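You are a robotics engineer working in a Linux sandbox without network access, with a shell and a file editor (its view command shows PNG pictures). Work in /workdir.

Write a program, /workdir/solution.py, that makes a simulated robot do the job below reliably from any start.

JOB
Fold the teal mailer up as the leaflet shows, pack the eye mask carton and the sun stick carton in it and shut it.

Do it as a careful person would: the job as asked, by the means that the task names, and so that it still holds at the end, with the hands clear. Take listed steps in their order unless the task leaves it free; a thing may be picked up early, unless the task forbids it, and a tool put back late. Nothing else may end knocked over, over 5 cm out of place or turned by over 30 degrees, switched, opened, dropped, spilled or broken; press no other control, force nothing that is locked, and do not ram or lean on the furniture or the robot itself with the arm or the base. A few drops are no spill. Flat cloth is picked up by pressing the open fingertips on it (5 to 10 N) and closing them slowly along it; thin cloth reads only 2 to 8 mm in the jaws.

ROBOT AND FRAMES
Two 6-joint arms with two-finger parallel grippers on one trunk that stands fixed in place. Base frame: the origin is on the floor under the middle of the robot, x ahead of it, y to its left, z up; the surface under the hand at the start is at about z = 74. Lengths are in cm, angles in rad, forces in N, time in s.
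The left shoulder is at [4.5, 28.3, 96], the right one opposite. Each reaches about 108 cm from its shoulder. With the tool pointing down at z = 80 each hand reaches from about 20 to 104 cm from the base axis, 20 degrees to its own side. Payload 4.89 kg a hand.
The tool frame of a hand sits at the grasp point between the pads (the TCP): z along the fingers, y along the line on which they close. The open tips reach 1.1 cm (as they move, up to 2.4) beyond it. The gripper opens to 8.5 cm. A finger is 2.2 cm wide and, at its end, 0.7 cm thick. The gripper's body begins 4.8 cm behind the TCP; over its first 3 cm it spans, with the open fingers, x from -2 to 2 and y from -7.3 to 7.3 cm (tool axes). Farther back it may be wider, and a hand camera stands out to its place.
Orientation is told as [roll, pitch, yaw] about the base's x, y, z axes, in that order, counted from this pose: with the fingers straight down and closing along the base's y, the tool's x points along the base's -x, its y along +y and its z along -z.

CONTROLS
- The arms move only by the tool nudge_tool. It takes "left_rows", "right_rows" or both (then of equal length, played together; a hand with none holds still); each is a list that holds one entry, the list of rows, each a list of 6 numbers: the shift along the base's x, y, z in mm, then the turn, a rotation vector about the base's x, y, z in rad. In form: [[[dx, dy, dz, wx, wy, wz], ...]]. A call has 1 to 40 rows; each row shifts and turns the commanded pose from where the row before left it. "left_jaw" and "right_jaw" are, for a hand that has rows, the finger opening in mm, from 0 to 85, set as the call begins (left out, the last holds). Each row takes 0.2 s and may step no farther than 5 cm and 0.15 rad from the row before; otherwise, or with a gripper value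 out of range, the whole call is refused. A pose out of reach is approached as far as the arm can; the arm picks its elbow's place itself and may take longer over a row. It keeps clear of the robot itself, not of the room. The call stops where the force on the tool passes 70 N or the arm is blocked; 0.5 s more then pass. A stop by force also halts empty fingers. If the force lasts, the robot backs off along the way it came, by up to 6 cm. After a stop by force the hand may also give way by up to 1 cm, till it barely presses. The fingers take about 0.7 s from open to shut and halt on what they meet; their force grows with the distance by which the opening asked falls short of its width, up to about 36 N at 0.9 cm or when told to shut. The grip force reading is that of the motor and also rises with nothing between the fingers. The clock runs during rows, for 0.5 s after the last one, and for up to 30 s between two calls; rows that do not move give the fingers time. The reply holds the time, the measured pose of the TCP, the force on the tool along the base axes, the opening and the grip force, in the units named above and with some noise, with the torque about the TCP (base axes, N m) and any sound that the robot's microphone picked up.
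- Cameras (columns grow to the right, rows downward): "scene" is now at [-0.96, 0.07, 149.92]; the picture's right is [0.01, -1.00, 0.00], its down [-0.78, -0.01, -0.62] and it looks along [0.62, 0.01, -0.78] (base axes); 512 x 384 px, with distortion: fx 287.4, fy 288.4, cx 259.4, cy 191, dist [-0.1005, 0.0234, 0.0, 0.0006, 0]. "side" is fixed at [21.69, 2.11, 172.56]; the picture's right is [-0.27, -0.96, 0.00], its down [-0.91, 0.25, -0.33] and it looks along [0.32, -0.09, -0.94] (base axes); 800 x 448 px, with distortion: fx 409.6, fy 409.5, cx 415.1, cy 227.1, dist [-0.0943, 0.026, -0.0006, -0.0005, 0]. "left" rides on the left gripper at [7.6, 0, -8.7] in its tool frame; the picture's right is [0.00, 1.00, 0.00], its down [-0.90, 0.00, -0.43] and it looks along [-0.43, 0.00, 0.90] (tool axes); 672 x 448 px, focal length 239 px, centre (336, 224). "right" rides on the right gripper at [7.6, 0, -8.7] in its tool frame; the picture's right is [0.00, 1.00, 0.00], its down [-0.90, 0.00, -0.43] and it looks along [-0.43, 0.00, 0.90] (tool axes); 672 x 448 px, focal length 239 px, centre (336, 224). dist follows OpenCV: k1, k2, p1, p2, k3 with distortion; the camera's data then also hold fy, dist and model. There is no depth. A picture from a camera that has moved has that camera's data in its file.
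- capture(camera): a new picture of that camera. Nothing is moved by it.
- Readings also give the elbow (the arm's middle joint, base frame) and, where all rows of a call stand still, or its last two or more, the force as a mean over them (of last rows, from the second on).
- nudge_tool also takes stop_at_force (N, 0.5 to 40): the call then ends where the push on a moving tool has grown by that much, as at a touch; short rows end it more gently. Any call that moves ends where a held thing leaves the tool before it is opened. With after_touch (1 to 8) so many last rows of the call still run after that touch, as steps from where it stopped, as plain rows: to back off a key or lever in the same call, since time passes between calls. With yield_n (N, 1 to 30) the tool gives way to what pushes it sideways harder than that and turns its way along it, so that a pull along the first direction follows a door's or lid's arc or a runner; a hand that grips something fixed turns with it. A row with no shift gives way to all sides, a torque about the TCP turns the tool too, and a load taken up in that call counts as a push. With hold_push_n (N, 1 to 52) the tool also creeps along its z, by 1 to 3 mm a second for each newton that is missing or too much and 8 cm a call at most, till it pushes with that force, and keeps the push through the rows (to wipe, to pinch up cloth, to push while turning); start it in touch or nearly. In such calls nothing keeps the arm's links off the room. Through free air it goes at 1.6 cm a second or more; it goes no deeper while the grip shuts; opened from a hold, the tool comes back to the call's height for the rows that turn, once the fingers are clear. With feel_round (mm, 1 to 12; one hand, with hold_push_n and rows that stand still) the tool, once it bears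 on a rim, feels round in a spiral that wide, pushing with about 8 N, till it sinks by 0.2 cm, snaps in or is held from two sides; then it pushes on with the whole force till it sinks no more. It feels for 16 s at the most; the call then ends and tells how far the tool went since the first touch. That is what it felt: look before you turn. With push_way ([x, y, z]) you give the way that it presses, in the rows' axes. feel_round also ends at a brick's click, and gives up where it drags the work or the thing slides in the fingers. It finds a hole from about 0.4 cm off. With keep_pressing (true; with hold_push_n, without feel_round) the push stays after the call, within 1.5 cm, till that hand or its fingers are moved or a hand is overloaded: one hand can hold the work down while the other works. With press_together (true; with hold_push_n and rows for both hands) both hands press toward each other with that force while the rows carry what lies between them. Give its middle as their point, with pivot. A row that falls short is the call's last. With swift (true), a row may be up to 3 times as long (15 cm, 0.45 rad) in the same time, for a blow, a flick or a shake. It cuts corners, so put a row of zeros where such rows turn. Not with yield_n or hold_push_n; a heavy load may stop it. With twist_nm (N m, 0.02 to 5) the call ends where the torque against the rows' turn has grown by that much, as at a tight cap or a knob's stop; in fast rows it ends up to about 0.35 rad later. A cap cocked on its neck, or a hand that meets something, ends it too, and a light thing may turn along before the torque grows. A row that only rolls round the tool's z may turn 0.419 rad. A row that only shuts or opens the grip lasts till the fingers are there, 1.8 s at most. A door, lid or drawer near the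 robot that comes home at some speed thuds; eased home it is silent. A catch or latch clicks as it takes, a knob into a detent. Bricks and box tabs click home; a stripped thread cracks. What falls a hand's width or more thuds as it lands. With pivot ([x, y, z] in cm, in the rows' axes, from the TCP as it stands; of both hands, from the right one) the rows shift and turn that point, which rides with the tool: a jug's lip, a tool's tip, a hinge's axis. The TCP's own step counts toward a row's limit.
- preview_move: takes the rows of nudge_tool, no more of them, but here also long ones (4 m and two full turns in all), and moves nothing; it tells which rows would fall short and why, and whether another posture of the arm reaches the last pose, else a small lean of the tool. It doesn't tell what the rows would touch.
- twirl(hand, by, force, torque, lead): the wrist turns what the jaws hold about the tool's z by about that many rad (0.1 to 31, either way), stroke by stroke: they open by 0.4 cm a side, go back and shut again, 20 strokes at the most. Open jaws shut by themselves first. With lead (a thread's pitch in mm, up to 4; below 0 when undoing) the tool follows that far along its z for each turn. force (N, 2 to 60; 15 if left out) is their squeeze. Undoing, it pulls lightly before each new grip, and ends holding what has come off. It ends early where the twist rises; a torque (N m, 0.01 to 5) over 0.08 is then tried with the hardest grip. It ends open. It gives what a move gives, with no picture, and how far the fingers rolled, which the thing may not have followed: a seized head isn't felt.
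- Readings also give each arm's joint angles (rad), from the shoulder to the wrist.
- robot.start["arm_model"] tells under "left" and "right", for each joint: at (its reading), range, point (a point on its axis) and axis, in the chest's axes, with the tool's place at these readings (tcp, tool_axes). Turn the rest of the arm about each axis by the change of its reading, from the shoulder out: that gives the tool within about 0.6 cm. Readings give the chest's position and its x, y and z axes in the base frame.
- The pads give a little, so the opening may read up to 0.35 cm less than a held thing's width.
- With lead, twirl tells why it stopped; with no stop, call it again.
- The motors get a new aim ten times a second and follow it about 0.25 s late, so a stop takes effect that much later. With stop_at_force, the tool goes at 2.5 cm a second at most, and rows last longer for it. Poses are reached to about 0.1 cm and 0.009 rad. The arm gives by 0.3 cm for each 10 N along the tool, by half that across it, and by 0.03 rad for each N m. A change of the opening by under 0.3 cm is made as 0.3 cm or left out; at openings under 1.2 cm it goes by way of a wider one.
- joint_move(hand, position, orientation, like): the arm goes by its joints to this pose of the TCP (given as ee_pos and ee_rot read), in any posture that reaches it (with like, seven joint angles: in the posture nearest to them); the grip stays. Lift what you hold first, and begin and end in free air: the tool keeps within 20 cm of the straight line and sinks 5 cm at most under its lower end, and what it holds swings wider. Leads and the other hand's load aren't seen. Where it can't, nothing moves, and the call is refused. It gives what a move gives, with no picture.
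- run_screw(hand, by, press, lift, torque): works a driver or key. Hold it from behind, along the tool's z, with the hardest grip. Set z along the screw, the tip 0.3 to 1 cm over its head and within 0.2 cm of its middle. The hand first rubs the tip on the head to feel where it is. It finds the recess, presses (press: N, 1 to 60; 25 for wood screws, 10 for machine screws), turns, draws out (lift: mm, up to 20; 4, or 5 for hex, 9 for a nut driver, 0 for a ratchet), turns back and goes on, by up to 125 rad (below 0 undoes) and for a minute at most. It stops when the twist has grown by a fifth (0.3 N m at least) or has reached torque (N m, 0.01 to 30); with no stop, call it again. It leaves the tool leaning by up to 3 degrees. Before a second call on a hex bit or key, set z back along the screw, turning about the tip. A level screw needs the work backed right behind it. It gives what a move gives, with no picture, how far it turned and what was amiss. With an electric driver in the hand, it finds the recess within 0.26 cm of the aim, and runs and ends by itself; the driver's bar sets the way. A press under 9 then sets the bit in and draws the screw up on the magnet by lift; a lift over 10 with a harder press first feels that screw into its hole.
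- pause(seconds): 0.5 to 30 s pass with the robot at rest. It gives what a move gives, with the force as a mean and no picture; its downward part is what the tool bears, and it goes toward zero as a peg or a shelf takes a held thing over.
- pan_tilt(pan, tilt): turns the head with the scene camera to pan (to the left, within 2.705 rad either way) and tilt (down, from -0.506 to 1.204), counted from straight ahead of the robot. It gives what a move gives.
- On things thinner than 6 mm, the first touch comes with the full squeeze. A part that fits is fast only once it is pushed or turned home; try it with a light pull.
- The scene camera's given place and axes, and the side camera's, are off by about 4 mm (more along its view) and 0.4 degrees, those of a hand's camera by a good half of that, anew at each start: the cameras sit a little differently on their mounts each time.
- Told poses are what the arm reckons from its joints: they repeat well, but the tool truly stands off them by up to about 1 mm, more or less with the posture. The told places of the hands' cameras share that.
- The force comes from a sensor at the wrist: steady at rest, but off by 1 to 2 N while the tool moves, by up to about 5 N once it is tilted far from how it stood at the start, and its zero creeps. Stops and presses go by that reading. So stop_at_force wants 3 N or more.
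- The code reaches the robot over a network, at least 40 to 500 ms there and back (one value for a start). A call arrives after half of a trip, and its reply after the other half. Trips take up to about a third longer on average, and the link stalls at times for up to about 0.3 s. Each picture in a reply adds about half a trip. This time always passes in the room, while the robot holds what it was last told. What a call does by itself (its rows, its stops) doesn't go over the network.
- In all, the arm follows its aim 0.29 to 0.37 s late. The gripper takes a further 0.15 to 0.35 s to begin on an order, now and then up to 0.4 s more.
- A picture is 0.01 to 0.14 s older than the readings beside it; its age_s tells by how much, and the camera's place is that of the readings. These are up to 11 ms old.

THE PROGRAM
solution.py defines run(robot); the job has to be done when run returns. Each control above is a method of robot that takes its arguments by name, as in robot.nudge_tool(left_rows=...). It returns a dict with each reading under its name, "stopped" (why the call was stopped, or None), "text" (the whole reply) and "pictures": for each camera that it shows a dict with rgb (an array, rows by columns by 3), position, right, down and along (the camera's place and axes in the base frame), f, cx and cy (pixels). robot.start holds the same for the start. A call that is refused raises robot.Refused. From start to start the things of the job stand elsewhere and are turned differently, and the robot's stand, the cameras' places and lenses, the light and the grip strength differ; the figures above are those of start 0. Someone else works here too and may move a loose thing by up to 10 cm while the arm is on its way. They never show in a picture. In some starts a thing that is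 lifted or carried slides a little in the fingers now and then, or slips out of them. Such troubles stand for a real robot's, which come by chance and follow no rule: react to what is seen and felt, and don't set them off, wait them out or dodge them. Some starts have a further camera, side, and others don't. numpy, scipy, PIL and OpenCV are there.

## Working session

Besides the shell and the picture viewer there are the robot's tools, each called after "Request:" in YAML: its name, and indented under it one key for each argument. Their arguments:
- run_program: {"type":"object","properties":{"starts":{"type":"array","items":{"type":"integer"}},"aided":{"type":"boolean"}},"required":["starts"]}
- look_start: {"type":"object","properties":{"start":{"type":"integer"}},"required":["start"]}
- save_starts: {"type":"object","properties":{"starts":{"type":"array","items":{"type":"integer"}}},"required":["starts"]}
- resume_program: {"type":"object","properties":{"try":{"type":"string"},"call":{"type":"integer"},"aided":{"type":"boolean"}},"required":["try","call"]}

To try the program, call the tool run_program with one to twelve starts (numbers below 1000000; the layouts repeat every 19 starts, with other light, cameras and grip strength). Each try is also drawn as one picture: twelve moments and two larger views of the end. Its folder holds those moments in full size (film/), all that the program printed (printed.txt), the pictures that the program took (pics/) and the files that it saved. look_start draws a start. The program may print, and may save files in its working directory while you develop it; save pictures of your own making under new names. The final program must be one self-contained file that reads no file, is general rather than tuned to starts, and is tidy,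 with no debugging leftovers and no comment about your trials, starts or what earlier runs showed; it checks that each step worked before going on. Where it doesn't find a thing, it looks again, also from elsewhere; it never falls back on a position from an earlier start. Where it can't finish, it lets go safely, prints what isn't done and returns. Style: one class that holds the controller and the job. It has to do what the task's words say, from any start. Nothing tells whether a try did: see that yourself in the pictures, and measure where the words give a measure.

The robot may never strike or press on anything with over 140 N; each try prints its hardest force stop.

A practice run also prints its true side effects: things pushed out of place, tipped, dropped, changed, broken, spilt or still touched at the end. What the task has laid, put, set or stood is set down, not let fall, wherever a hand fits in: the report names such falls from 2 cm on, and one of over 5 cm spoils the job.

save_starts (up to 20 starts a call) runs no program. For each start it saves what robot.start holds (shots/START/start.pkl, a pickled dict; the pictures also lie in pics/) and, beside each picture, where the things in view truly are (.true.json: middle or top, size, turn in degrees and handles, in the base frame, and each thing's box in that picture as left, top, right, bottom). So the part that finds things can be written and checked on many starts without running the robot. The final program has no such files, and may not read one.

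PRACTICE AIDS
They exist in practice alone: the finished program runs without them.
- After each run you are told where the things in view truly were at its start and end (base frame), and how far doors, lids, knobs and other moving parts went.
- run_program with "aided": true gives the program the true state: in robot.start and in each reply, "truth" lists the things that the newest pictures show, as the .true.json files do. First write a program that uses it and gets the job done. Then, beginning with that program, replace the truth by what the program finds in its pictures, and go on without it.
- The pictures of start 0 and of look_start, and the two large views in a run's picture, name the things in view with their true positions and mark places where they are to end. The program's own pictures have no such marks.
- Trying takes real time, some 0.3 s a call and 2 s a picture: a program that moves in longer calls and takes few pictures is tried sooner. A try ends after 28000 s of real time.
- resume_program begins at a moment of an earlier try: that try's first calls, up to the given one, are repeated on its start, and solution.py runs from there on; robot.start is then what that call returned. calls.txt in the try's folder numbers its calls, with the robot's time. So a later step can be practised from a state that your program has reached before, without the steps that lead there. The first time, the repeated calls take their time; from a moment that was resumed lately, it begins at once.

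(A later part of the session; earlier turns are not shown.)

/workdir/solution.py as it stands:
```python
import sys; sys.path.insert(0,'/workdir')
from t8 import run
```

```bash
cd /workdir && cp old/050/mailer.py solution.py && cmp solution.py old/050/mailer.py && python3 -m py_compile solution.py && sed -n 1,420p solution.py
```

```text
"""Folds the flat teal mailer as the leaflet shows, packs both cartons in it and shuts it.

Lengths are in cm and angles in degrees. Most places are told in the mailer's own frame: the origin
is on the table under the middle of its floor, X points to its right and Y towards its lid. Hands
and sides are numbered -1 (left) and 1 (right).
"""
import contextlib
import math
import re

import cv2
import numpy as np
from scipy.linalg import block_diag
from scipy.ndimage import map_coordinates
from scipy.optimize import least_squares
from scipy.spatial.transform import Rotation

X, Y, Z = np.eye(3)
HANDS = {-1: 'left', 1: 'right'}
DOWN = np.diag([-1., 1., -1.])      # the tool's axes at zero roll, pitch and yaw
TIP = 2.4                           # how far the shut fingertips reach beyond the TCP
CELL = .5                           # the table map's grid ...
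GRID = np.stack(np.meshgrid(np.arange(10, 135, CELL), np.arange(-95, 95, CELL), indexing='ij'), -1)

# Panel: its parent, a point on its crease, the crease's axis and its outline in the flat blank.
# A panel of the right side has a mirror image on the left; one in the middle is told by its half.
MIDDLE_PANELS = {
    'floor': (None, (0, 0), X, [(9.3, -4.9), (9.3, 4.9)]),
    'front': ('floor', (0, -4.9), -X, [(9, -10.82), (9, -4.9)]),
    'back': ('floor', (0, 4.9), X, [(9, 4.9), (9, 10.82)]),
    'lid': ('back', (0, 10.82), X, [(8.2, 10.82), (8.2, 20.27)]),
    'tuck': ('lid', (0, 20.27), X, [(7.8, 20.27), (7.8, 23.5), (7.2, 24.9), (5.8, 25.52)])}
SIDE_PANELS = {
    'front ear': ('front', (8.98, 0), -Y, [(9, -5.3), (13.5, -5.3), (13.5, -9), (11, -10.6), (9, -10.6)]),
    'back ear': ('back', (8.98, 0), -Y, [(9, 5.3), (13.5, 5.3), (13.5, 9), (11, 10.6), (9, 10.6)]),
    'outer wall': ('floor', (9.32, 0), -Y, [(9.32, -5.05), (15.23, -5.05), (15.23, 5.05), (9.32, 5.05)]),
    'wall top': ('outer wall', (15.23, 0), -Y, [(15.23, -4.65), (15.9, -4.65), (15.9, 4.65), (15.23, 4.65)]),
    'inner wall': ('wall top', (15.9, 0), -Y, [(15.9, -4.6), (21.62, -4.35), (21.62, 4.35), (15.9, 4.6)]),
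    'wing': ('lid', (8.2, 0), -Y, [(8.2, 11.15), (10, 11.65), (12, 13.5), (13.2, 15.2), (13.2, 17.5),
                                   (11.5, 18.8), (8.2, 19.7)])}
CORNER = np.array([13.5, 5.05, 0])      # the inner corner between a side wall and an ear
INSET = 1.5                             # the floor's middle lies this far from the table's edge for folding
RUN_UP = 7                              # the length of the last push to that place
# Carton: its colour, length and width. Both are 1.8 high; they are packed in this order.
CARTONS = {'eye mask carton': ('green', 11.5, 5.2), 'sun stick carton': ('orange', 9.5, 3.)}


def sin(angle):
    return math.sin(math.radians(angle))


def cos(angle):
    return math.cos(math.radians(angle))


def wrap(angle, period=360):
    return (angle + period / 2) % period - period / 2


def unit(vector):
    return np.asarray(vector, float) / np.linalg.norm(vector)


def turn(axis, angle):
    return cv2.Rodrigues(unit(axis) * math.radians(angle))[0]


def blend(a, b, share):
    return Rotation.from_rotvec(Rotation.from_matrix(b @ a.T).as_rotvec() * share).as_matrix() @ a


def lean(tilt, toward, camera):
    """A tool whose wrist leans by tilt toward one azimuth (0 is +X, 90 is +Y), its camera at another."""
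    return turn([-sin(toward), cos(toward), 0], tilt) @ turn(Z, camera + 180) @ DOWN


def side(k, azimuth):
    """An azimuth of the right side, mirrored for the left."""
    return azimuth if k > 0 else 180 - azimuth


def bulge(tool, normal):
    """How far the shut fingertips stand out from their middle along a normal."""
    return 1.1 * abs(tool[:, 0] @ normal) + .7 * abs(tool[:, 1] @ normal)


def touching(point, tool, normal=Z, gap=0.):
    """The pose in which the shut fingertips touch a face at a point."""
    return np.array(point, float) + normal * (bulge(tool, normal) + gap), tool


def opened(point, tool, width):
    """The pose that has a point midway between the fingertips of open jaws, which reach less far."""
    return np.array(point, float) + tool[:, 2] * (5.72 - math.sqrt(5.75 ** 2 - (width / 2 - .55) ** 2)), tool


def levering(edge, normal, tool, depth, gap=0.):
    """The pose in which the shut fingers bear on a flap's face, reaching by depth past its edge."""
    fingers = tool[:, 2]
    across = fingers @ normal
    if across > 0:
        return touching(edge + fingers * depth, tool, unit(normal - fingers * across), .15 + gap)
    return touching(edge + unit(fingers - normal * across) * depth, tool, normal, .15 + gap)


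def panels(folds):
    """The mailer's panels as polygons in its frame, folded by the angles given under their names."""
    flat = {name: (parent, point, axis, half + [(-x, y) for x, y in half[::-1]])
            for name, (parent, point, axis, half) in MIDDLE_PANELS.items()}
    for k, hand in HANDS.items():
        for name, (parent, point, axis, outline) in SIDE_PANELS.items():
            flat[f'{hand} {name}'] = (parent if parent in MIDDLE_PANELS else f'{hand} {parent}',
                                      (k * point[0], 0), k * axis, [(k * x, y) for x, y in outline])
    frames, polygons = {None: (np.eye(3), .15 * Z)}, []
    for name, (parent, point, axis, outline) in flat.items():
        axes, origin = frames[parent]
        folded = axes @ turn(axis, folds.get(name, 0))
        origin = origin + (axes - folded)[:, :2] @ point
        frames[name] = folded, origin
        polygons.append(origin + np.array(outline) @ folded[:, :2].T)
    return polygons


def along_outline(polygon, spacing):
    """Points along a polygon's edges, as weights of its corners."""
    corners = np.eye(len(polygon))
    return np.vstack([np.linspace(corners[i - 1], corners[i], endpoint=False,
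                                  num=math.ceil(np.linalg.norm(polygon[i] - polygon[i - 1]) / spacing))
                      for i in range(len(polygon))])


def placed(points, poses):
    """Points of the mailer's frame in the base frame, for poses (x, y, table height, yaw)."""
    poses = np.asarray(poses, float)[..., None, :]
    c, s = np.cos(np.radians(poses[..., 3])), np.sin(np.radians(poses[..., 3]))
    x, y, z = np.asarray(points, float).T
    return poses[..., :3] + np.stack([c * x - s * y, s * x + c * y, z + 0 * c], -1)


def distance_to(mask):
    return cv2.distanceTransform((~mask).astype(np.uint8), cv2.DIST_L2, cv2.DIST_MASK_PRECISE)


def despeckled(mask, size):
    return cv2.morphologyEx(mask.astype(np.uint8), cv2.MORPH_OPEN, np.ones((size, size))) > 0


def sample(image, pixels, outside=0):
    """An image's values at (column, row) places."""
    column, row = np.moveaxis(np.rint(pixels).astype(int), -1, 0)
    inside = (column >= 0) & (column < image.shape[1]) & (row >= 0) & (row < image.shape[0])
    return np.where(inside, image[row * inside, column * inside], outside)


def on_map(layer, points):
    """A layer of the table map at places in the base frame."""
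    return sample(layer, (np.asarray(points)[..., 1::-1] - GRID[0, 0, ::-1]) / CELL)


class MailerPacker:
    def __init__(self, robot):
        self.robot = robot
        self.reading = robot.start
        self.aim = {k: self.measured(k) for k in HANDS}
        self.pose = np.array([0, 0, 74., -90])      # the mailer: x, y, table height, yaw
        self.folds = {}                             # its creases' angles
        self.wood = {k: np.array([.22, -.26]) for k in HANDS}
        self.camera_error = {k: np.zeros(3) for k in HANDS}
        self.edge = self.table = self.clutter = None
        self.cartons = {}                           # where each was last seen: x, y, yaw
        self.carrying = None
        self.clicks = 0

    # ---- Moving ----

    def measured(self, k):
        hand = HANDS[k]
        return (np.array(self.reading[hand + '_ee_pos'], float),
                Rotation.from_euler('xyz', self.reading[hand + '_ee_rot']).as_matrix() @ DOWN)

    def to_base(self, tip, tool):
        """The TCP's pose for a pose of the shut fingertips in the mailer's frame."""
        axes = turn(Z, self.pose[3])
        return self.pose[:3] + axes @ (np.array(tip, float) - tool[:, 2] * TIP), axes @ tool

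    def to_mailer(self, tcp, tool):
        axes = turn(Z, self.pose[3])
        return axes.T @ (tcp + tool[:, 2] * TIP - self.pose[:3]), axes.T @ tool

    def width(self, k):
        return self.reading[HANDS[k] + '_width']

    def load(self, k):
        """The force with which this hand presses down."""
        return self.reading[HANDS[k] + '_force'][2]

    @staticmethod
    def coordinates(k, tcp, tool):
        """A pose as its place, its lean and its roll, the roll within the range of this wrist."""
        tilt = np.cross(-Z, tool[:, 2]) / np.sinc(math.acos(np.clip(-tool[2, 2], -1, 1)) / math.pi)
        camera = cv2.Rodrigues(-tilt)[0] @ tool[:, 0]
        roll = 20 * k + wrap(math.degrees(math.atan2(-camera[1], -camera[0])) - 20 * k)
        return np.r_[tcp, tilt, math.radians(roll)]

    def rows(self, paths, step, swing):
        """Each hand's poses row by row along its path, and the number of the leg that each row is on."""
        poses, legs = {k: [self.aim[k]] for k in paths}, []
        for leg in range(max(map(len, paths.values()))):
            ends = {k: (self.coordinates(k, *poses[k][-1]), self.coordinates(k, *path[min(leg, len(path) - 1)]))
                    for k, path in paths.items()}
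            count = math.ceil(max(max(np.linalg.norm((b - a)[:3]) / step, 1.05 * np.linalg.norm((b - a)[3:]) / swing, 1)
                                  for a, b in ends.values()))
            legs += [leg] * count
            for k, (a, b) in ends.items():
                poses[k] += [(q[:3], cv2.Rodrigues(q[3:6])[0] @ turn(Z, math.degrees(q[6])) @ DOWN)
                             for q in np.linspace(a, b, count + 1)[1:]]
        return poses, legs

    def move(self, paths, jaws=None, step=4.5, swing=.13):
        """Leads the hands together through their lists of TCP poses, by step cm or swing rad a row."""
        poses, legs = self.rows(paths, step, swing)
        for first in range(0, len(legs), 40):
            order = {HANDS[k] + '_jaw': 10 * width for k, width in (jaws or {}).items()}
            for k, path in poses.items():
                order[HANDS[k] + '_rows'] = [[
                    np.r_[10 * (b[0] - a[0]), Rotation.from_matrix(b[1] @ a[1].T).as_rotvec()].tolist()
                    for a, b in zip(path[first:], path[first + 1:first + 41])]]
            self.reading = self.robot.nudge_tool(**order)
            text, stop = self.reading['text'], self.reading['stopped']
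            self.clicks += 'click' in text
            short = [k for k in paths if f'{HANDS[k]} hand out of reach' in text]
            if not stop and not short:
                self.aim.update({k: path[:first + 41][-1] for k, path in poses.items()})
                continue
            rest = {k: [self.aim[k]] for k in HANDS if stop}
            self.aim.update({k: self.measured(k) for k in (HANDS if stop else paths)})
            if stop and ('held thing' not in stop or self.carrying):
                raise InterruptedError(stop)
            # A flap that slides off open fingers is reported as lost, too. A pose out of reach is left out.
            leg = legs[first + int(re.search(r'row (\d+)', stop or text)[1]) - 1]
            for k, path in paths.items():
                rest[k] = path[leg + 1:] or [self.aim[k]] if k in short else path[leg:] or path[-1:]
            if any(leg + 1 < len(path) or k not in short for k, path in paths.items()):
                self.move(rest, jaws, step, swing)
            return

    def go(self, k, *path, jaw=None, **pace):
        """Leads one hand through fingertip poses in the mailer's frame."""
        self.move({k: [self.to_base(*pose) for pose in path]}, None if jaw is None else {k: jaw}, **pace)

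    def go_both(self, left, right, jaws=None, **pace):
        self.move({k: [self.to_base(*pose) for pose in path] for k, path in ((-1, left), (1, right))}, jaws, **pace)

    def here(self, k):
        return self.to_mailer(*self.aim[k])

    def shift(self, k, *steps, **pace):
        tip, tool = self.here(k)
        self.go(k, *[(tip + offset, tool) for offset in np.cumsum(steps, axis=0)], **pace)

    def jaw(self, k, width):
        self.move({k: [self.aim[k]] * 4}, {k: width})

    def wait(self, seconds):
        self.reading = self.robot.pause(seconds=seconds)

    def settle(self, *hands):
        """Takes the poses at which free hands have come to rest as their aims, so that no offset builds up."""
        self.wait(.5)
        self.aim.update({k: self.measured(k) for k in hands})

    def withdraw(self, places):
        """Lifts the hands straight up, then takes them to these places (x, y, height above the table)."""
        paths = {}
        for k, (x, y, height) in places.items():
            tcp, tool = self.aim[k]
            paths[k] = [(np.r_[tcp[:2], max(tcp[2], self.pose[2] + 16)], tool),
                        (np.array([x, y, self.pose[2] + height]), DOWN)]
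        self.move(paths, {k: 0 for k in places})
        self.settle(*places)

    # ---- Seeing ----

    def view(self, k):
        """A picture of this hand's camera, its pixels sorted by their hue beside the table's."""
        picture = self.robot.capture(camera=HANDS[k])['pictures'][HANDS[k]]
        rgb = cv2.GaussianBlur(picture['rgb'].astype(np.float32), (0, 0), .7) + 4
        hue, light = np.log(rgb[..., ::2] / rgb[..., 1:2]), rgb[..., 1]
        warm = (hue[..., 0] > .08) & (hue[..., 1] < -.12) & (light > 55)
        if warm.mean() > .15:
            self.wood[k] = np.median(hue[warm], axis=0)
        red, blue = np.moveaxis(hue - self.wood[k], -1, 0)
        teal = (red < -.58) & (blue > .1) & (blue < .45) & (light > 26)
        teal |= (red < -.34) & (blue > .07) & (light > 26) & (distance_to(teal) < 2.5)       # its blurred border
        hidden = ~teal & (light < 58)       # the grippers are black
        lit = ~teal & ~hidden
        return dict(eye=picture['position'] + self.camera_error[k], focus=picture['f'],
                    axes=np.array([picture['right'], picture['down'], picture['along']]),
                    centre=np.array([picture['cx'], picture['cy']]),
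                    teal=teal, hidden=hidden, black=(light < 34) & (red > -.58),
                    wood=lit & (np.hypot(red, blue) < .11),
                    green=lit & (red < -.27) & (red > -.56) & (red + blue < -.12),
                    orange=lit & (red > -.2) & (blue < -.14),
                    white=lit & (light > 185) & (red < -.13) & (blue > .06))

    def views(self):
        return [self.view(k) for k in HANDS]

    @staticmethod
    def project(view, points):
        seen = (points - view['eye']) @ view['axes'].T
        return view['centre'] + view['focus'] * seen[..., :2] / np.maximum(seen[..., 2:], 1)

    @staticmethod
    def unproject(view, pixels, z):
        rays = np.c_[(pixels - view['centre']) / view['focus'], np.ones(len(pixels))] @ view['axes']
        return view['eye'] + rays * (z - view['eye'][2]) / np.minimum(rays[:, 2:], -.05)

    def map_table(self, views):
        """Maps the table's top and the things on it, and finds its front edge."""
        ground = np.dstack([GRID, np.full(GRID.shape[:2], self.pose[2])])
        pixels = [self.project(view, ground) for view in views]
        wood, teal = (np.any([sample(view[kind], at) for view, at in zip(views, pixels)], axis=0)
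                      for kind in ('wood', 'teal'))
        wood = despeckled(wood, 5).astype(np.uint8)
        count, labels, stats, _ = cv2.connectedComponentsWithStats(wood | teal)
        if count < 2 or stats[1:, 4].max() * CELL ** 2 < 2000:
            return False
        wood *= labels == 1 + stats[1:, 4].argmax()
        self.table = cv2.fillConvexPoly(0 * wood, cv2.convexHull(cv2.findNonZero(wood)), 1) > 0
        self.clutter = self.table & (wood == 0)
        self.edge = np.array([np.median(GRID[wood.argmax(axis=0)[wood.any(axis=0)], 0, 0]), 0])
        return self.find_edge(views, 8)

    def find_edge(self, views, within):
        """Fits the table's front edge as (x at y = 0, slope). The pictures' tops face the robot."""
        points = []
        for view in views:
            rows, columns = view['wood'].argmax(axis=0), np.arange(view['wood'].shape[1])
            clear = (rows > 3) & (distance_to(view['teal'])[rows, columns] > 6)
            points.append(self.unproject(view, np.c_[columns, rows - 1][clear], self.pose[2]))
        x, y, _ = np.vstack(points).T
        near = abs(x - self.edge[0] - self.edge[1] * y) < within
        if near.sum() < 200:
            return False
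        self.edge = least_squares(lambda line: (line[0] + line[1] * y - x)[near], self.edge,
                                  loss='cauchy', f_scale=.3).x
        return True

    def find_carton(self, name, views):
        """A carton's place on the table as x, y and the yaw of its length, from the view nearest to it."""
        colour, length, width = CARTONS[name]
        found = []
        for view in views:
            coloured = despeckled(view[colour], 3)
            height = view['eye'][2] - self.pose[2]
            band = view['white'] & (distance_to(coloured) < 2 * view['focus'] / height)
            body = cv2.morphologyEx((coloured | band).astype(np.uint8), cv2.MORPH_CLOSE, np.ones((5, 5)))
            in_sight = distance_to(np.pad(view['black'][1:-1, 1:-1], 1, constant_values=True)) > 3
            for contour in cv2.findContours(body, cv2.RETR_EXTERNAL, cv2.CHAIN_APPROX_NONE)[0]:
                outline = self.unproject(view, contour[:, 0], self.pose[2] + .9)[:, :2]
                middle, (long, short), yaw = cv2.minAreaRect(outline.astype(np.float32))
                if long < short:
                    long, short, yaw = short, long, yaw + 90
                slant = np.linalg.norm(middle - view['eye'][:2]) / height
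                whole = np.mean(sample(in_sight, contour[:, 0])) > .9
                if whole and slant < 1.4 and on_map(self.table, middle) \
                        and -1 < long - length < 1.2 + 2 * slant and -1.3 < short - width < 1.2 + 2 * slant:
                    found.append((slant, *middle, yaw))
        if found:
            self.cartons[name] = np.array(min(found)[1:])
        return bool(found)

    def offset_in_jaws(self, name, k):
        """How far the gripped carton sits off the fingers' middle, toward the hand's camera."""
        colour, length, width = CARTONS[name]
        view, (tcp, tool) = self.view(k), self.measured(k)
        offsets = np.arange(-7, 7.1, .25)
        top = [(x * length, y * width, 1.4) for x in np.linspace(-.5, .5, 45) for y in np.linspace(-.25, .25, 7)]
        points = tcp + (top + offsets[:, None, None] * X) @ tool.T
        return offsets[sample(2 * view[colour] + view['hidden'] - 1, self.project(view, points)).sum(1).argmax()]

    def search_mailer(self, views, folds, span, spin):
        """The rough pose, within span cm and spin degrees of the last, that covers most teal."""
        offsets, yaws = np.arange(-span, span + 1, 2.5), np.arange(-spin, spin + 1, 10)
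        poses = self.pose + np.stack(np.meshgrid(offsets, offsets, [0], yaws), -1).reshape(-1, 4)
        poses = poses[on_map(self.table, poses) > 0]
        points = np.vstack([np.vstack([p.mean(axis=0), .3 * p.mean(axis=0) + .7 * along_outline(p, 6) @ p])
                            for p in panels(folds)])
        score = sum(sample(2 * view['teal'] + view['hidden'] - 1, self.project(view, placed(points, poses))).sum(1)
                    for view in views)
        return poses[score.argmax()]

    def silhouette(self, view, pose, folds):
        shape = np.zeros(view['teal'].shape, np.uint8)
        for polygon in panels(folds):
            cv2.fillPoly(shape, [np.rint(self.project(view, placed(polygon, pose))).astype(np.int32)], 1)
        return cv2.morphologyEx(shape, cv2.MORPH_CLOSE, np.ones((7, 7))) > 0

    def lies_flat(self, views, crease):
        """Whether teal shows where it could only be if this crease were not folded."""
        seen = np.concatenate([view['teal'][self.silhouette(view, self.pose, {**self.folds, crease: 0})
                                            & (distance_to(self.silhouette(view, self.pose, self.folds)) > 3)]
                               for view in views])
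        return seen.sum() > 15 + .5 * len(seen)

    def fit_mailer(self, views, pose, folds, loose=()):
        """Fits the mailer's outline to the teal. Gives the pose, the folds and the share that misfits."""
        def unpack(values):
            return np.r_[values[:2], pose[2], values[2]], {**folds, **dict(zip(loose, values[3:]))}

        def outline(values):
            where, angles = unpack(values)
            return placed(weights @ np.vstack(panels(angles)), where)

        def misfit(values):
            points = outline(values)
            gaps = [map_coordinates(gap, self.project(view, points[use]).T[::-1], order=1, mode='nearest')
                    * ((points[use] - view['eye']) @ view['axes'][2]) / view['focus']
                    for view, gap, use in zip(views, distances, used)]
```

```bash
cd /workdir && sed -n 420,800p solution.py
```

```text
                    for view, gap, use in zip(views, distances, used)]
            return np.concatenate([*gaps, (values - first)[3:] / 200])

        weights = block_diag(*[along_outline(p, .7) for p in panels({})])
        distances = [distance_to(view['teal']) - distance_to(~view['teal'] & ~view['hidden']) for view in views]
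        first = values = np.array([*pose[[0, 1, 3]], *(folds.get(name, 0) for name in loose)], float)
        for scale in (2, 1, .5, .25, .15):
            used = []
            for view in views:
                rim = (distance_to(~self.silhouette(view, *unpack(values))) < 2.1) & (distance_to(view['hidden']) > 2)
                used.append(sample(rim, self.project(view, outline(values))) > 0)
            if sum(map(np.sum, used)) < 40:
                return pose, folds, 1.
            values = least_squares(misfit, values, loss='cauchy', f_scale=scale, diff_step=1e-4, max_nfev=12).x
        return *unpack(values), np.mean(abs(misfit(values)) > 1.1)

    def locate(self, views, folds, loose=(), span=12, spin=30):
        """Updates the mailer's pose and the loose creases' angles if it is seen to be folded about like this."""
        fit = self.fit_mailer(views, self.pose, folds, loose)
        if fit[2] > .12:
            found = self.fit_mailer(views, self.search_mailer(views, folds, span, spin), folds, loose)
            fit = min(fit, found, key=lambda result: result[2])
        if fit[2] < .25:
            self.pose, self.folds = fit[:2]
        return fit[2] < .25

    def look_over_table(self):
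        """Yields the views of both hands from one place after another, high over the table."""
        for x, y in ((58, 24), (70, 14), (48, 42)):
            self.withdraw({k: (x, -k * y, 44) for k in HANDS})
            yield self.views()

    def look_at_mailer(self):
        self.withdraw({k: (self.pose[0] + 5.5 + 2 * k, self.pose[1] - 17 * k, 30) for k in HANDS})
        views = self.views()
        for name in CARTONS:
            self.find_carton(name, views)
        return views

    def survey(self):
        """Finds the table, the flat blank and the cartons; all else on the table is clutter."""
        for views in self.look_over_table():
            if not self.map_table(views):
                continue
            self.pose[:2] = GRID[self.table].mean(axis=0)
            if self.locate(views, {}, (), 55, 180) and all([self.find_carton(name, views) for name in CARTONS]):
                own = self.sweep([self.pose]) | np.any([self.carton_gap(name, GRID) < 1.5 for name in CARTONS], axis=0)
                clutter = self.clutter & (distance_to(own) * CELL > 1.5) & (distance_to(~self.table) * CELL > 2)
                self.clutter = despeckled(clutter, 3)
                return
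        raise RuntimeError('the table, the flat mailer and both cartons could not be found')

    # ---- Handling the cartons ----

    def carton_gap(self, name, points):
        """How far places on the table are from a carton."""
        x, y, yaw = self.cartons[name]
        local = abs((points[..., :2] - (x, y)) @ turn(Z, yaw)[:2, :2]) - np.array(CARTONS[name][1:]) / 2
        return np.linalg.norm(np.maximum(local, 0), axis=-1)

    def seek_carton(self, name):
        if not any(self.find_carton(name, views) for views in self.look_over_table()):
            raise RuntimeError(f'the {name} could not be found')

    def over_carton(self, name, place, roll, height):
        """The TCP's pose when the carton in the jaws has its bottom at this height over the table."""
        tip, tool = opened([*place[:2], self.pose[2] + height + .8], turn(Z, roll) @ DOWN, CARTONS[name][2])
        return tip + TIP * Z, tool

    def pick_up(self, name):
        """Takes a carton by its long sides, after a last look from just above it. Gives the hand."""
        width, confirmed = CARTONS[name][2], False
        for _ in range(6):
            place = self.cartons[name]
            if self.folds and np.all(abs((place[:2] - self.pose[:2]) @ turn(Z, self.pose[3])[:2, :2]) < (10, 6)):
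                raise RuntimeError(f'the {name} is caught on the mailer')
            k = 1 if place[1] < self.pose[1] else -1
            tcp, tool = self.over_carton(name, place, 50 * k + wrap(place[2] - 50 * k, 180), 6)
            above = [(np.r_[tcp[:2], self.aim[k][0][2]], tool)] if self.aim[k][0][2] > tcp[2] + 5 else []
            self.move({k: above + [(tcp, tool)]}, {k: min(8.5, width + 3.5)})
            if not self.find_carton(name, [self.view(k)]) and not confirmed:
                self.seek_carton(name)
                confirmed = math.dist(self.cartons[name][:2], place[:2]) < 1.5
                continue
            confirmed = False
            change = self.cartons[name] - place
            if np.linalg.norm(change[:2]) > 1.5 or abs(wrap(change[2], 180)) > 10:
                continue
            place, roll = self.cartons[name], 50 * k + wrap(place[2] - 50 * k, 180) + wrap(change[2], 180)
            unloaded = self.load(k)
            self.move({k: [self.over_carton(name, place, roll, height) for height in (2.5, .7)]}, step=2)
            if self.load(k) - unloaded < 4:
                self.move({k: [self.over_carton(name, place, roll, 0)]})
                self.jaw(k, width - .5)
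                if abs(self.width(k) - width) < .4 and abs(self.offset_in_jaws(name, k)) < 1.6:
                    self.carrying = k
                    return k
            self.jaw(k, min(8.5, width + 3.5))
            self.move({k: [self.over_carton(name, place, roll, 6)]})
        raise RuntimeError(f'the {name} could not be gripped')

    def carry(self, name, k, path, **pace):
        """Carries the carton along TCP poses. If it gets lost, opens the jaws and says False."""
        try:
            self.move({k: path}, **pace)
            if abs(self.width(k) - CARTONS[name][2]) < .4:
                return True
        except InterruptedError as stop:
            if 'held thing' not in str(stop):
                raise
        self.carrying = None
        return False

    def set_aside(self, name, swept):
        """Moves a carton to the nearest bare place that is well clear of the blank's way."""
        room = np.hypot(*CARTONS[name][1:]) / 2
        for _ in range(3):
            k = self.pick_up(name)
            place = self.cartons[name]
            spare = np.min([distance_to(swept) * CELL - room - 3.5, distance_to(self.clutter) * CELL - room - 3,
                            distance_to(~self.table) * CELL - room - 2.5,
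                            *(self.carton_gap(other, GRID) - room - 4 for other in CARTONS if other != name),
                            88 - self.stretch(k, GRID), k * (self.pose[1] - GRID[..., 1])], axis=0)
            merit = 20 * np.minimum(spare, 0) - np.linalg.norm(GRID - place[:2], axis=-1)
            spot = GRID.reshape(-1, 2)[merit.argmax()]
            roll = math.degrees(self.coordinates(k, *self.aim[k])[-1])
            path = [self.over_carton(name, place, roll, 2.2), self.over_carton(name, spot, 0, 2.2)]
            if self.carry(name, k, path, step=3) and self.carry(name, k, [self.over_carton(name, spot, 0, 0)], step=.6):
                self.carrying = None
                self.jaw(k, min(8.5, CARTONS[name][2] + 2))
                self.move({k: [self.over_carton(name, spot, 0, 9)]})
                if self.find_carton(name, [self.view(k)]):
                    return
            self.seek_carton(name)
        raise RuntimeError(f'the {name} could not be set aside')

    def make_room(self, path):
        """Sets aside any carton that lies in the mailer's way or close to its last pose."""
        swept, last = self.sweep(path), self.sweep(path[-1:])
        for name in CARTONS:
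            if self.carton_gap(name, GRID[swept]).min() < 1.2 or self.carton_gap(name, GRID[last]).min() < 2.7:
                self.set_aside(name, swept)

    # ---- Putting the blank at the table's edge, where fingers can get under its flaps ----

    @staticmethod
    def stretch(k, points):
        """How far places are from the axis about which this arm swings."""
        return np.linalg.norm(points[..., :2] - (6, -42 * k), axis=-1)

    def sweep(self, poses):
        """The part of the table map that the mailer covers in these poses."""
        covered = np.zeros(GRID.shape[:2], np.uint8)
        for polygon in panels(self.folds):
            for corners in placed(polygon, poses):
                cv2.fillPoly(covered, [np.rint((corners[:, 1::-1] - GRID[0, 0, ::-1]) / CELL).astype(np.int32)], 1)
        return covered > 0

    def inset(self, points):
        """How far places are behind the table's front edge."""
        return points[..., 0] - self.edge[0] - self.edge[1] * points[..., 1]

    def folding_place(self, y):
        return np.array([self.edge[0] + self.edge[1] * y + INSET, y, self.pose[2],
                         self.pose[3] + wrap(-90 - math.degrees(math.atan(self.edge[1])) - self.pose[3])])

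    def packing_place(self):
        """Wholly on the table, but within reach."""
        place = self.folding_place(0)
        return place + (np.clip(62 - place[0], 5.7, 8.5), 0, 0, 0)

    @staticmethod
    def cage(yaw):
        """The two opposite inner corners of the blank that lie most to the left and the right."""
        corner = min((CORNER * (i, j, 1) for i in HANDS for j in HANDS), key=lambda c: (turn(Z, yaw) @ c)[1])
        return {k: k * corner for k in HANDS}

    def plan_slide(self):
        """Poses that lead the blank to its folding place clear of other things, and of the cartons if they can.

        Gives them, how many of them make the next stroke, and the corners to hold in it."""
        first, square = self.pose, self.folding_place(0)[3]
        regrip = square + math.copysign(88, first[3] - square) if abs(first[3] - square) > 98 else square
        cages = self.cage((first[3] + regrip) / 2), self.cage((regrip + square) / 2)
        outline = np.vstack([along_outline(p, 3) @ p for p in panels({})])
        outline = outline[np.maximum(abs(outline[:, 0]) - 9.4, abs(outline[:, 1] - 5) - 15.5) > 0]
        room = distance_to(self.clutter) * CELL

        def poses(plan):
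            goal = self.folding_place(np.clip(plan[0], -2, 2))
            last = goal + (RUN_UP, 0, 0, 0)
            shares = np.sort(np.clip(plan[1:3] / 30 + (.3, .7), 0, 1))
            bends = [first + (last - first) * share + (*offset, 0, 0)
                     for share, offset in zip(shares, (plan[3:5], plan[5:]))]
            keys = [first, *bends, last]
            return np.vstack([*(np.linspace(a, b, 12, endpoint=False) for a, b in zip(keys, keys[1:])), last, goal])

        def costs(paths):
            points = placed(outline, paths)
            early = (abs(paths[:, :-1, 3:] - square) > abs(regrip - square))
            tight = np.maximum(0, 3 - np.where(on_map(self.table, points), on_map(room, points), 3)).max(-1)[:, :-1]
            tight += np.maximum(0, 7 - self.inset(placed([(0, 5, 0)], paths[:, :-1])[:, :, 0]))
            for k in HANDS:
                finger = np.where(early, *(placed([1.12 * cage[k]], paths[:, :-1])[:, :, 0] for cage in cages))
                tight += np.maximum(0, 2 - self.inset(finger)) + np.maximum(0, self.stretch(k, finger) - 88)
                tight += np.maximum(0, 7 - on_map(room, finger)) / 3
            gaps = np.array([self.carton_gap(name, points).min(-1) for name in CARTONS])
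            in_way = (gaps.min(-1) < 2) | (gaps[..., -1] < 3.5)
            length = np.linalg.norm(np.diff(paths[..., :2], axis=1), axis=-1).sum(-1)
            return 10 * tight.sum(-1) + 40 * in_way.sum(0) + length + abs(paths[:, -1, 1])

        random, best = np.random.default_rng(0), np.zeros(7)
        for spread in (9, 9, 6, 4, 2.5, 1.5):
            plans = best + spread * random.normal(size=(300, 7)) * np.linspace(0, 1.3, 300)[:, None]
            best = plans[costs(np.array([poses(plan) for plan in plans])).argmin()]
        path = poses(best)
        count = len(path) - 1 if regrip == square else 1 + np.argmax(abs(path[:, 3] - square) <= 88)
        return path, count, cages[0]

    def stroke(self, corners, path):
        """Slides the blank through poses with a fingertip in each of two inner corners.

        Says False, with the blank untouched, if it or a carton no longer lies where it was seen."""
        tool = lean(0, 0, 90 * round((180 - (path[0][3] + path[-1][3]) / 2) / 90))
        table = {k: self.pose[2] for k in HANDS}

        def lead(stations, **pace):
            paths = {k: [] for k in HANDS}
            for pose, gap, height in stations:
                for k, corner in corners.items():
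                    tip = corner + np.sign(corner) * (bulge(tool, X) + gap, bulge(tool, Y) + gap, 0)
                    tcp = np.r_[placed([tip], pose)[0, :2], table[k] + height + TIP]
                    paths[k].append((tcp, turn(Z, pose[3]) @ tool))
            self.move(paths, {k: 0 for k in HANDS}, **pace)

        lead([(path[0], 1.2, 20), (path[0], 1.2, 5)])
        views, cartons = self.views(), dict(self.cartons)
        if not self.locate(views, {}, (), 0, 0) or np.linalg.norm((self.pose - path[0]) / (1, 1, 1, 2)) > 2:
            return False
        for name in CARTONS:
            if self.find_carton(name, views) and math.dist(self.cartons[name][:2], cartons[name][:2]) > 2.5:
                return False
        lead([(self.pose, 1.2, 1)])
        unloaded = {k: self.load(k) for k in HANDS}
        for _ in range(8):
            lead([(self.pose, 1.2, -.2)], step=.6)
            short = [k for k in HANDS if self.load(k) - unloaded[k] < 2]
            table.update({k: table[k] - .15 if k in short else self.measured(k)[0][2] - TIP for k in HANDS})
            if not short:
                break
        if short or abs(table[-1] - table[1]) > .27:
            return False
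        self.pose[2] = (table[-1] + table[1]) / 2
        lead([(self.pose, 1.2, -.12), (self.pose, .05, -.12)], step=.5)
        lead([(pose, .05, -.12) for pose in path[1:]], step=1.5, swing=.09)
        self.pose = np.r_[path[-1][:2], self.pose[2], path[-1][3]]
        tips = {k: self.to_mailer(*self.measured(k))[0] for k in HANDS}
        lead([(self.pose, .6, .2), (self.pose, .8, 3)], step=1)
        if corners[-1][1] == corners[1][1]:
            lag = (tips[-1] + tips[1]) / 2 - (0, CORNER[1] + bulge(tool, Y), 0)
            self.pose[:2] = placed([lag], self.pose)[0, :2]
            self.pose[3] += math.degrees((tips[1] - tips[-1])[1] / (tips[1] - tips[-1])[0])
        return True

    def calibrate(self, views):
        """Corrects the cameras' told places by the blank, whose pose the fingers have just felt."""
        fits = [self.fit_mailer([view], self.pose, {}) for view in views]
        if any(misfit > .2 or np.linalg.norm((pose - self.pose) / (1, 1, 1, 2)) > 1.3 for pose, _, misfit in fits):
            return False
        for k, view, (pose, _, _) in zip(HANDS, views, fits):
            self.camera_error[k][:2] += (self.pose - pose)[:2]
            view['eye'][:2] += (self.pose - pose)[:2]
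        return True

    def place_blank(self):
        self.survey()
        for _ in range(9):
            goal = self.folding_place(self.pose[1])
            lined_up = abs(goal[3] - self.pose[3]) < 5 and abs(goal[1]) < 3.2 and self.pose[0] > goal[0]
            if lined_up:
                path, count, corners = np.linspace(self.pose, goal, 12), 12, {k: CORNER * (k, 1, 1) for k in HANDS}
            else:
                path, count, corners = self.plan_slide()
            self.make_room(path)
            if not self.attempt(self.stroke, corners, path[:count]):
                self.survey()
                continue
            views = self.look_at_mailer()
            if lined_up and self.calibrate(views) and self.find_edge(views, 2) \
                    and abs(self.inset(self.pose) - INSET) < .8:
                return
            if not self.locate(views, {}):
                self.survey()
        raise RuntimeError("the blank could not be slid to the table's edge")

    # ---- Folding. Card springs back by about half, so each crease is bent far past its place. ----

    @staticmethod
    def behind_wall(e, angle, x, radius, tool, depth, gap=0.):
        """Fingers on the outside of the back (e = 1) or front (e = -1) wall, raised by angle."""
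        point = np.array([x, e * (4.9 + radius * cos(angle)), .15 + radius * sin(angle)])
        return levering(point, np.array([0, e * sin(angle), -cos(angle)]), tool, depth, gap)

    def raise_back_wall(self):
        """The left hand rocks the blank over the table's edge, so that the right gets under the lid."""
        holder, lifter, edge, width = lean(18, 180, 0), lean(50, 25, 205), -self.inset(self.pose), 6.6

        def rock(angle, height):
            axes = turn(X, angle)
            return opened(edge * Y + axes @ (-1, 1.1, .64 + height), axes @ holder, width)

        def lift(angle, x=7.7, radius=18):
            return self.behind_wall(1, angle, x, radius, lifter, 3.2)

        under = lift(25, radius=18.3)[0]
        self.go_both([((-8, edge, 12), holder), rock(0, 1.5)],
                     [((14, 22.3, 14), lean(10, 0, 230)), (under + (6, 2.5, 0), lifter)], {-1: width, 1: 0})
        self.go_both([rock(0, -.5), rock(20, -.5)], [(under + (5, 2, -2), lifter)], step=.7, swing=.07)
        self.go(1, (under - 2 * Z, lifter), (under, lifter), step=2)
        self.go(-1, rock(10, -.5), rock(-1, -.52), step=.5, swing=.06)
        self.go(1, *map(lift, (30, 40, 50, 60, 67, 74)), step=3)
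        self.wait(3)
        self.go(1, *map(lift, (60, 45, 28)), lift(28, 17, 20), step=3)
        self.shift(-1, 3.5 * Z)

    def raise_front_wall(self):
        """The front wall overhangs the table, so the right hand gets under it from the front."""
        holder, lifter = lean(25, 170, 260), lean(26, 270, 360)

        def lift(angle, gap=0.):
            return self.behind_wall(-1, angle, 2.5, 5.92, lifter, np.interp(angle, (90, 140), (1.7, 1.3)), gap)

        self.go_both([touching((-9, 0, 12), holder), touching((-2.5, 2.3, 1.5), holder)],
                     [((14, -10, 16), lifter), ((2.5, -12.7, 3), lifter)], {-1: 0, 1: 0})
        self.go_both([touching((-2.5, 2.3, -1.1), holder)], [((2.5, -11.7, -1.3), lifter)], step=2)
        self.go(1, lift(0, .3), *map(lift, range(10, 141, 10)), lift(140, -.5), step=1.5)
        self.wait(6)
        self.go(1, *map(lift, (120, 95, 65)), ((8, -10, 9), lifter), step=2)
        self.shift(-1, 9 * Z)

    def bend_back_wall(self):
        """Bends the half-raised back wall over the floor, while the left hand holds the side flap down."""
        holder, lifter, pusher = lean(20, 180, 180), lean(50, 25, 205), lean(20, 50, 250)
        low = np.clip(self.folds['back'] - 4, 19, 30)

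        def lift(angle, x=7.7, radius=18):
            return self.behind_wall(1, angle, x, radius, lifter, 3.2)

        def push(angle, x, radius, share, depth, gap=0.):
            return self.behind_wall(1, angle, x, radius, blend(lifter, pusher, share), depth, gap)

        def hold(height):
            return opened((-16.5, 1.6, height), holder, 4.6)

        self.go_both([((-14, 1.6, 9), holder), hold(5), hold(1.5)],
                     [((24, 5, 18), lean(10, 0, 250)), lift(low, 17, 20)], {-1: 4.6, 1: 0})
        self.go(-1, hold(-.35), step=.6)
        self.go(1, lift(low), step=2.5)
        self.go(1, *map(lift, range(40, 111, 10)), push(122, 6, 15, .4, 2), push(130, 3, 10, .8, 1),
                push(135, 0, 6, 1, .5), push(140, -1, 5.5, 1, .5, -.3), step=3)
        self.wait(6)
        self.go(1, push(130, 3, 10, .8, 1), push(115, 6, 15, .5, 2), *map(lift, (100, 85, 72)),
                lift(72, 19, 20), step=3)
        self.shift(-1, 11 * Z)

    def raise_walls(self):
        if self.folds.get('front', 0) < 70:
            self.raise_front_wall()
        self.bend_back_wall()

    def fold_ears(self, k):
        """Bends both ears of one side inward, while the other hand presses on the floor.

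        That opens the walls a little, so each is nudged back: the front one itself, the back one by the wing."""
        holder = lean(14, side(-k, -22), side(-k, -45))
        pushers = {1: lean(50, side(k, 0), 270), -1: lean(50, side(k, 15), 270)}

        def push(e, angle, gap=0.):
            up, inward = np.array([0, e * cos(83), sin(83)]), np.array([0, -e * sin(83), cos(83)])
            point = (k * 8.98, e * 4.9, .15) + 1.8 * up + 3 * (k * X * cos(angle) + inward * sin(angle))
            return touching(point, pushers[e], k * X * sin(angle) - inward * cos(angle), .15 + gap)
```

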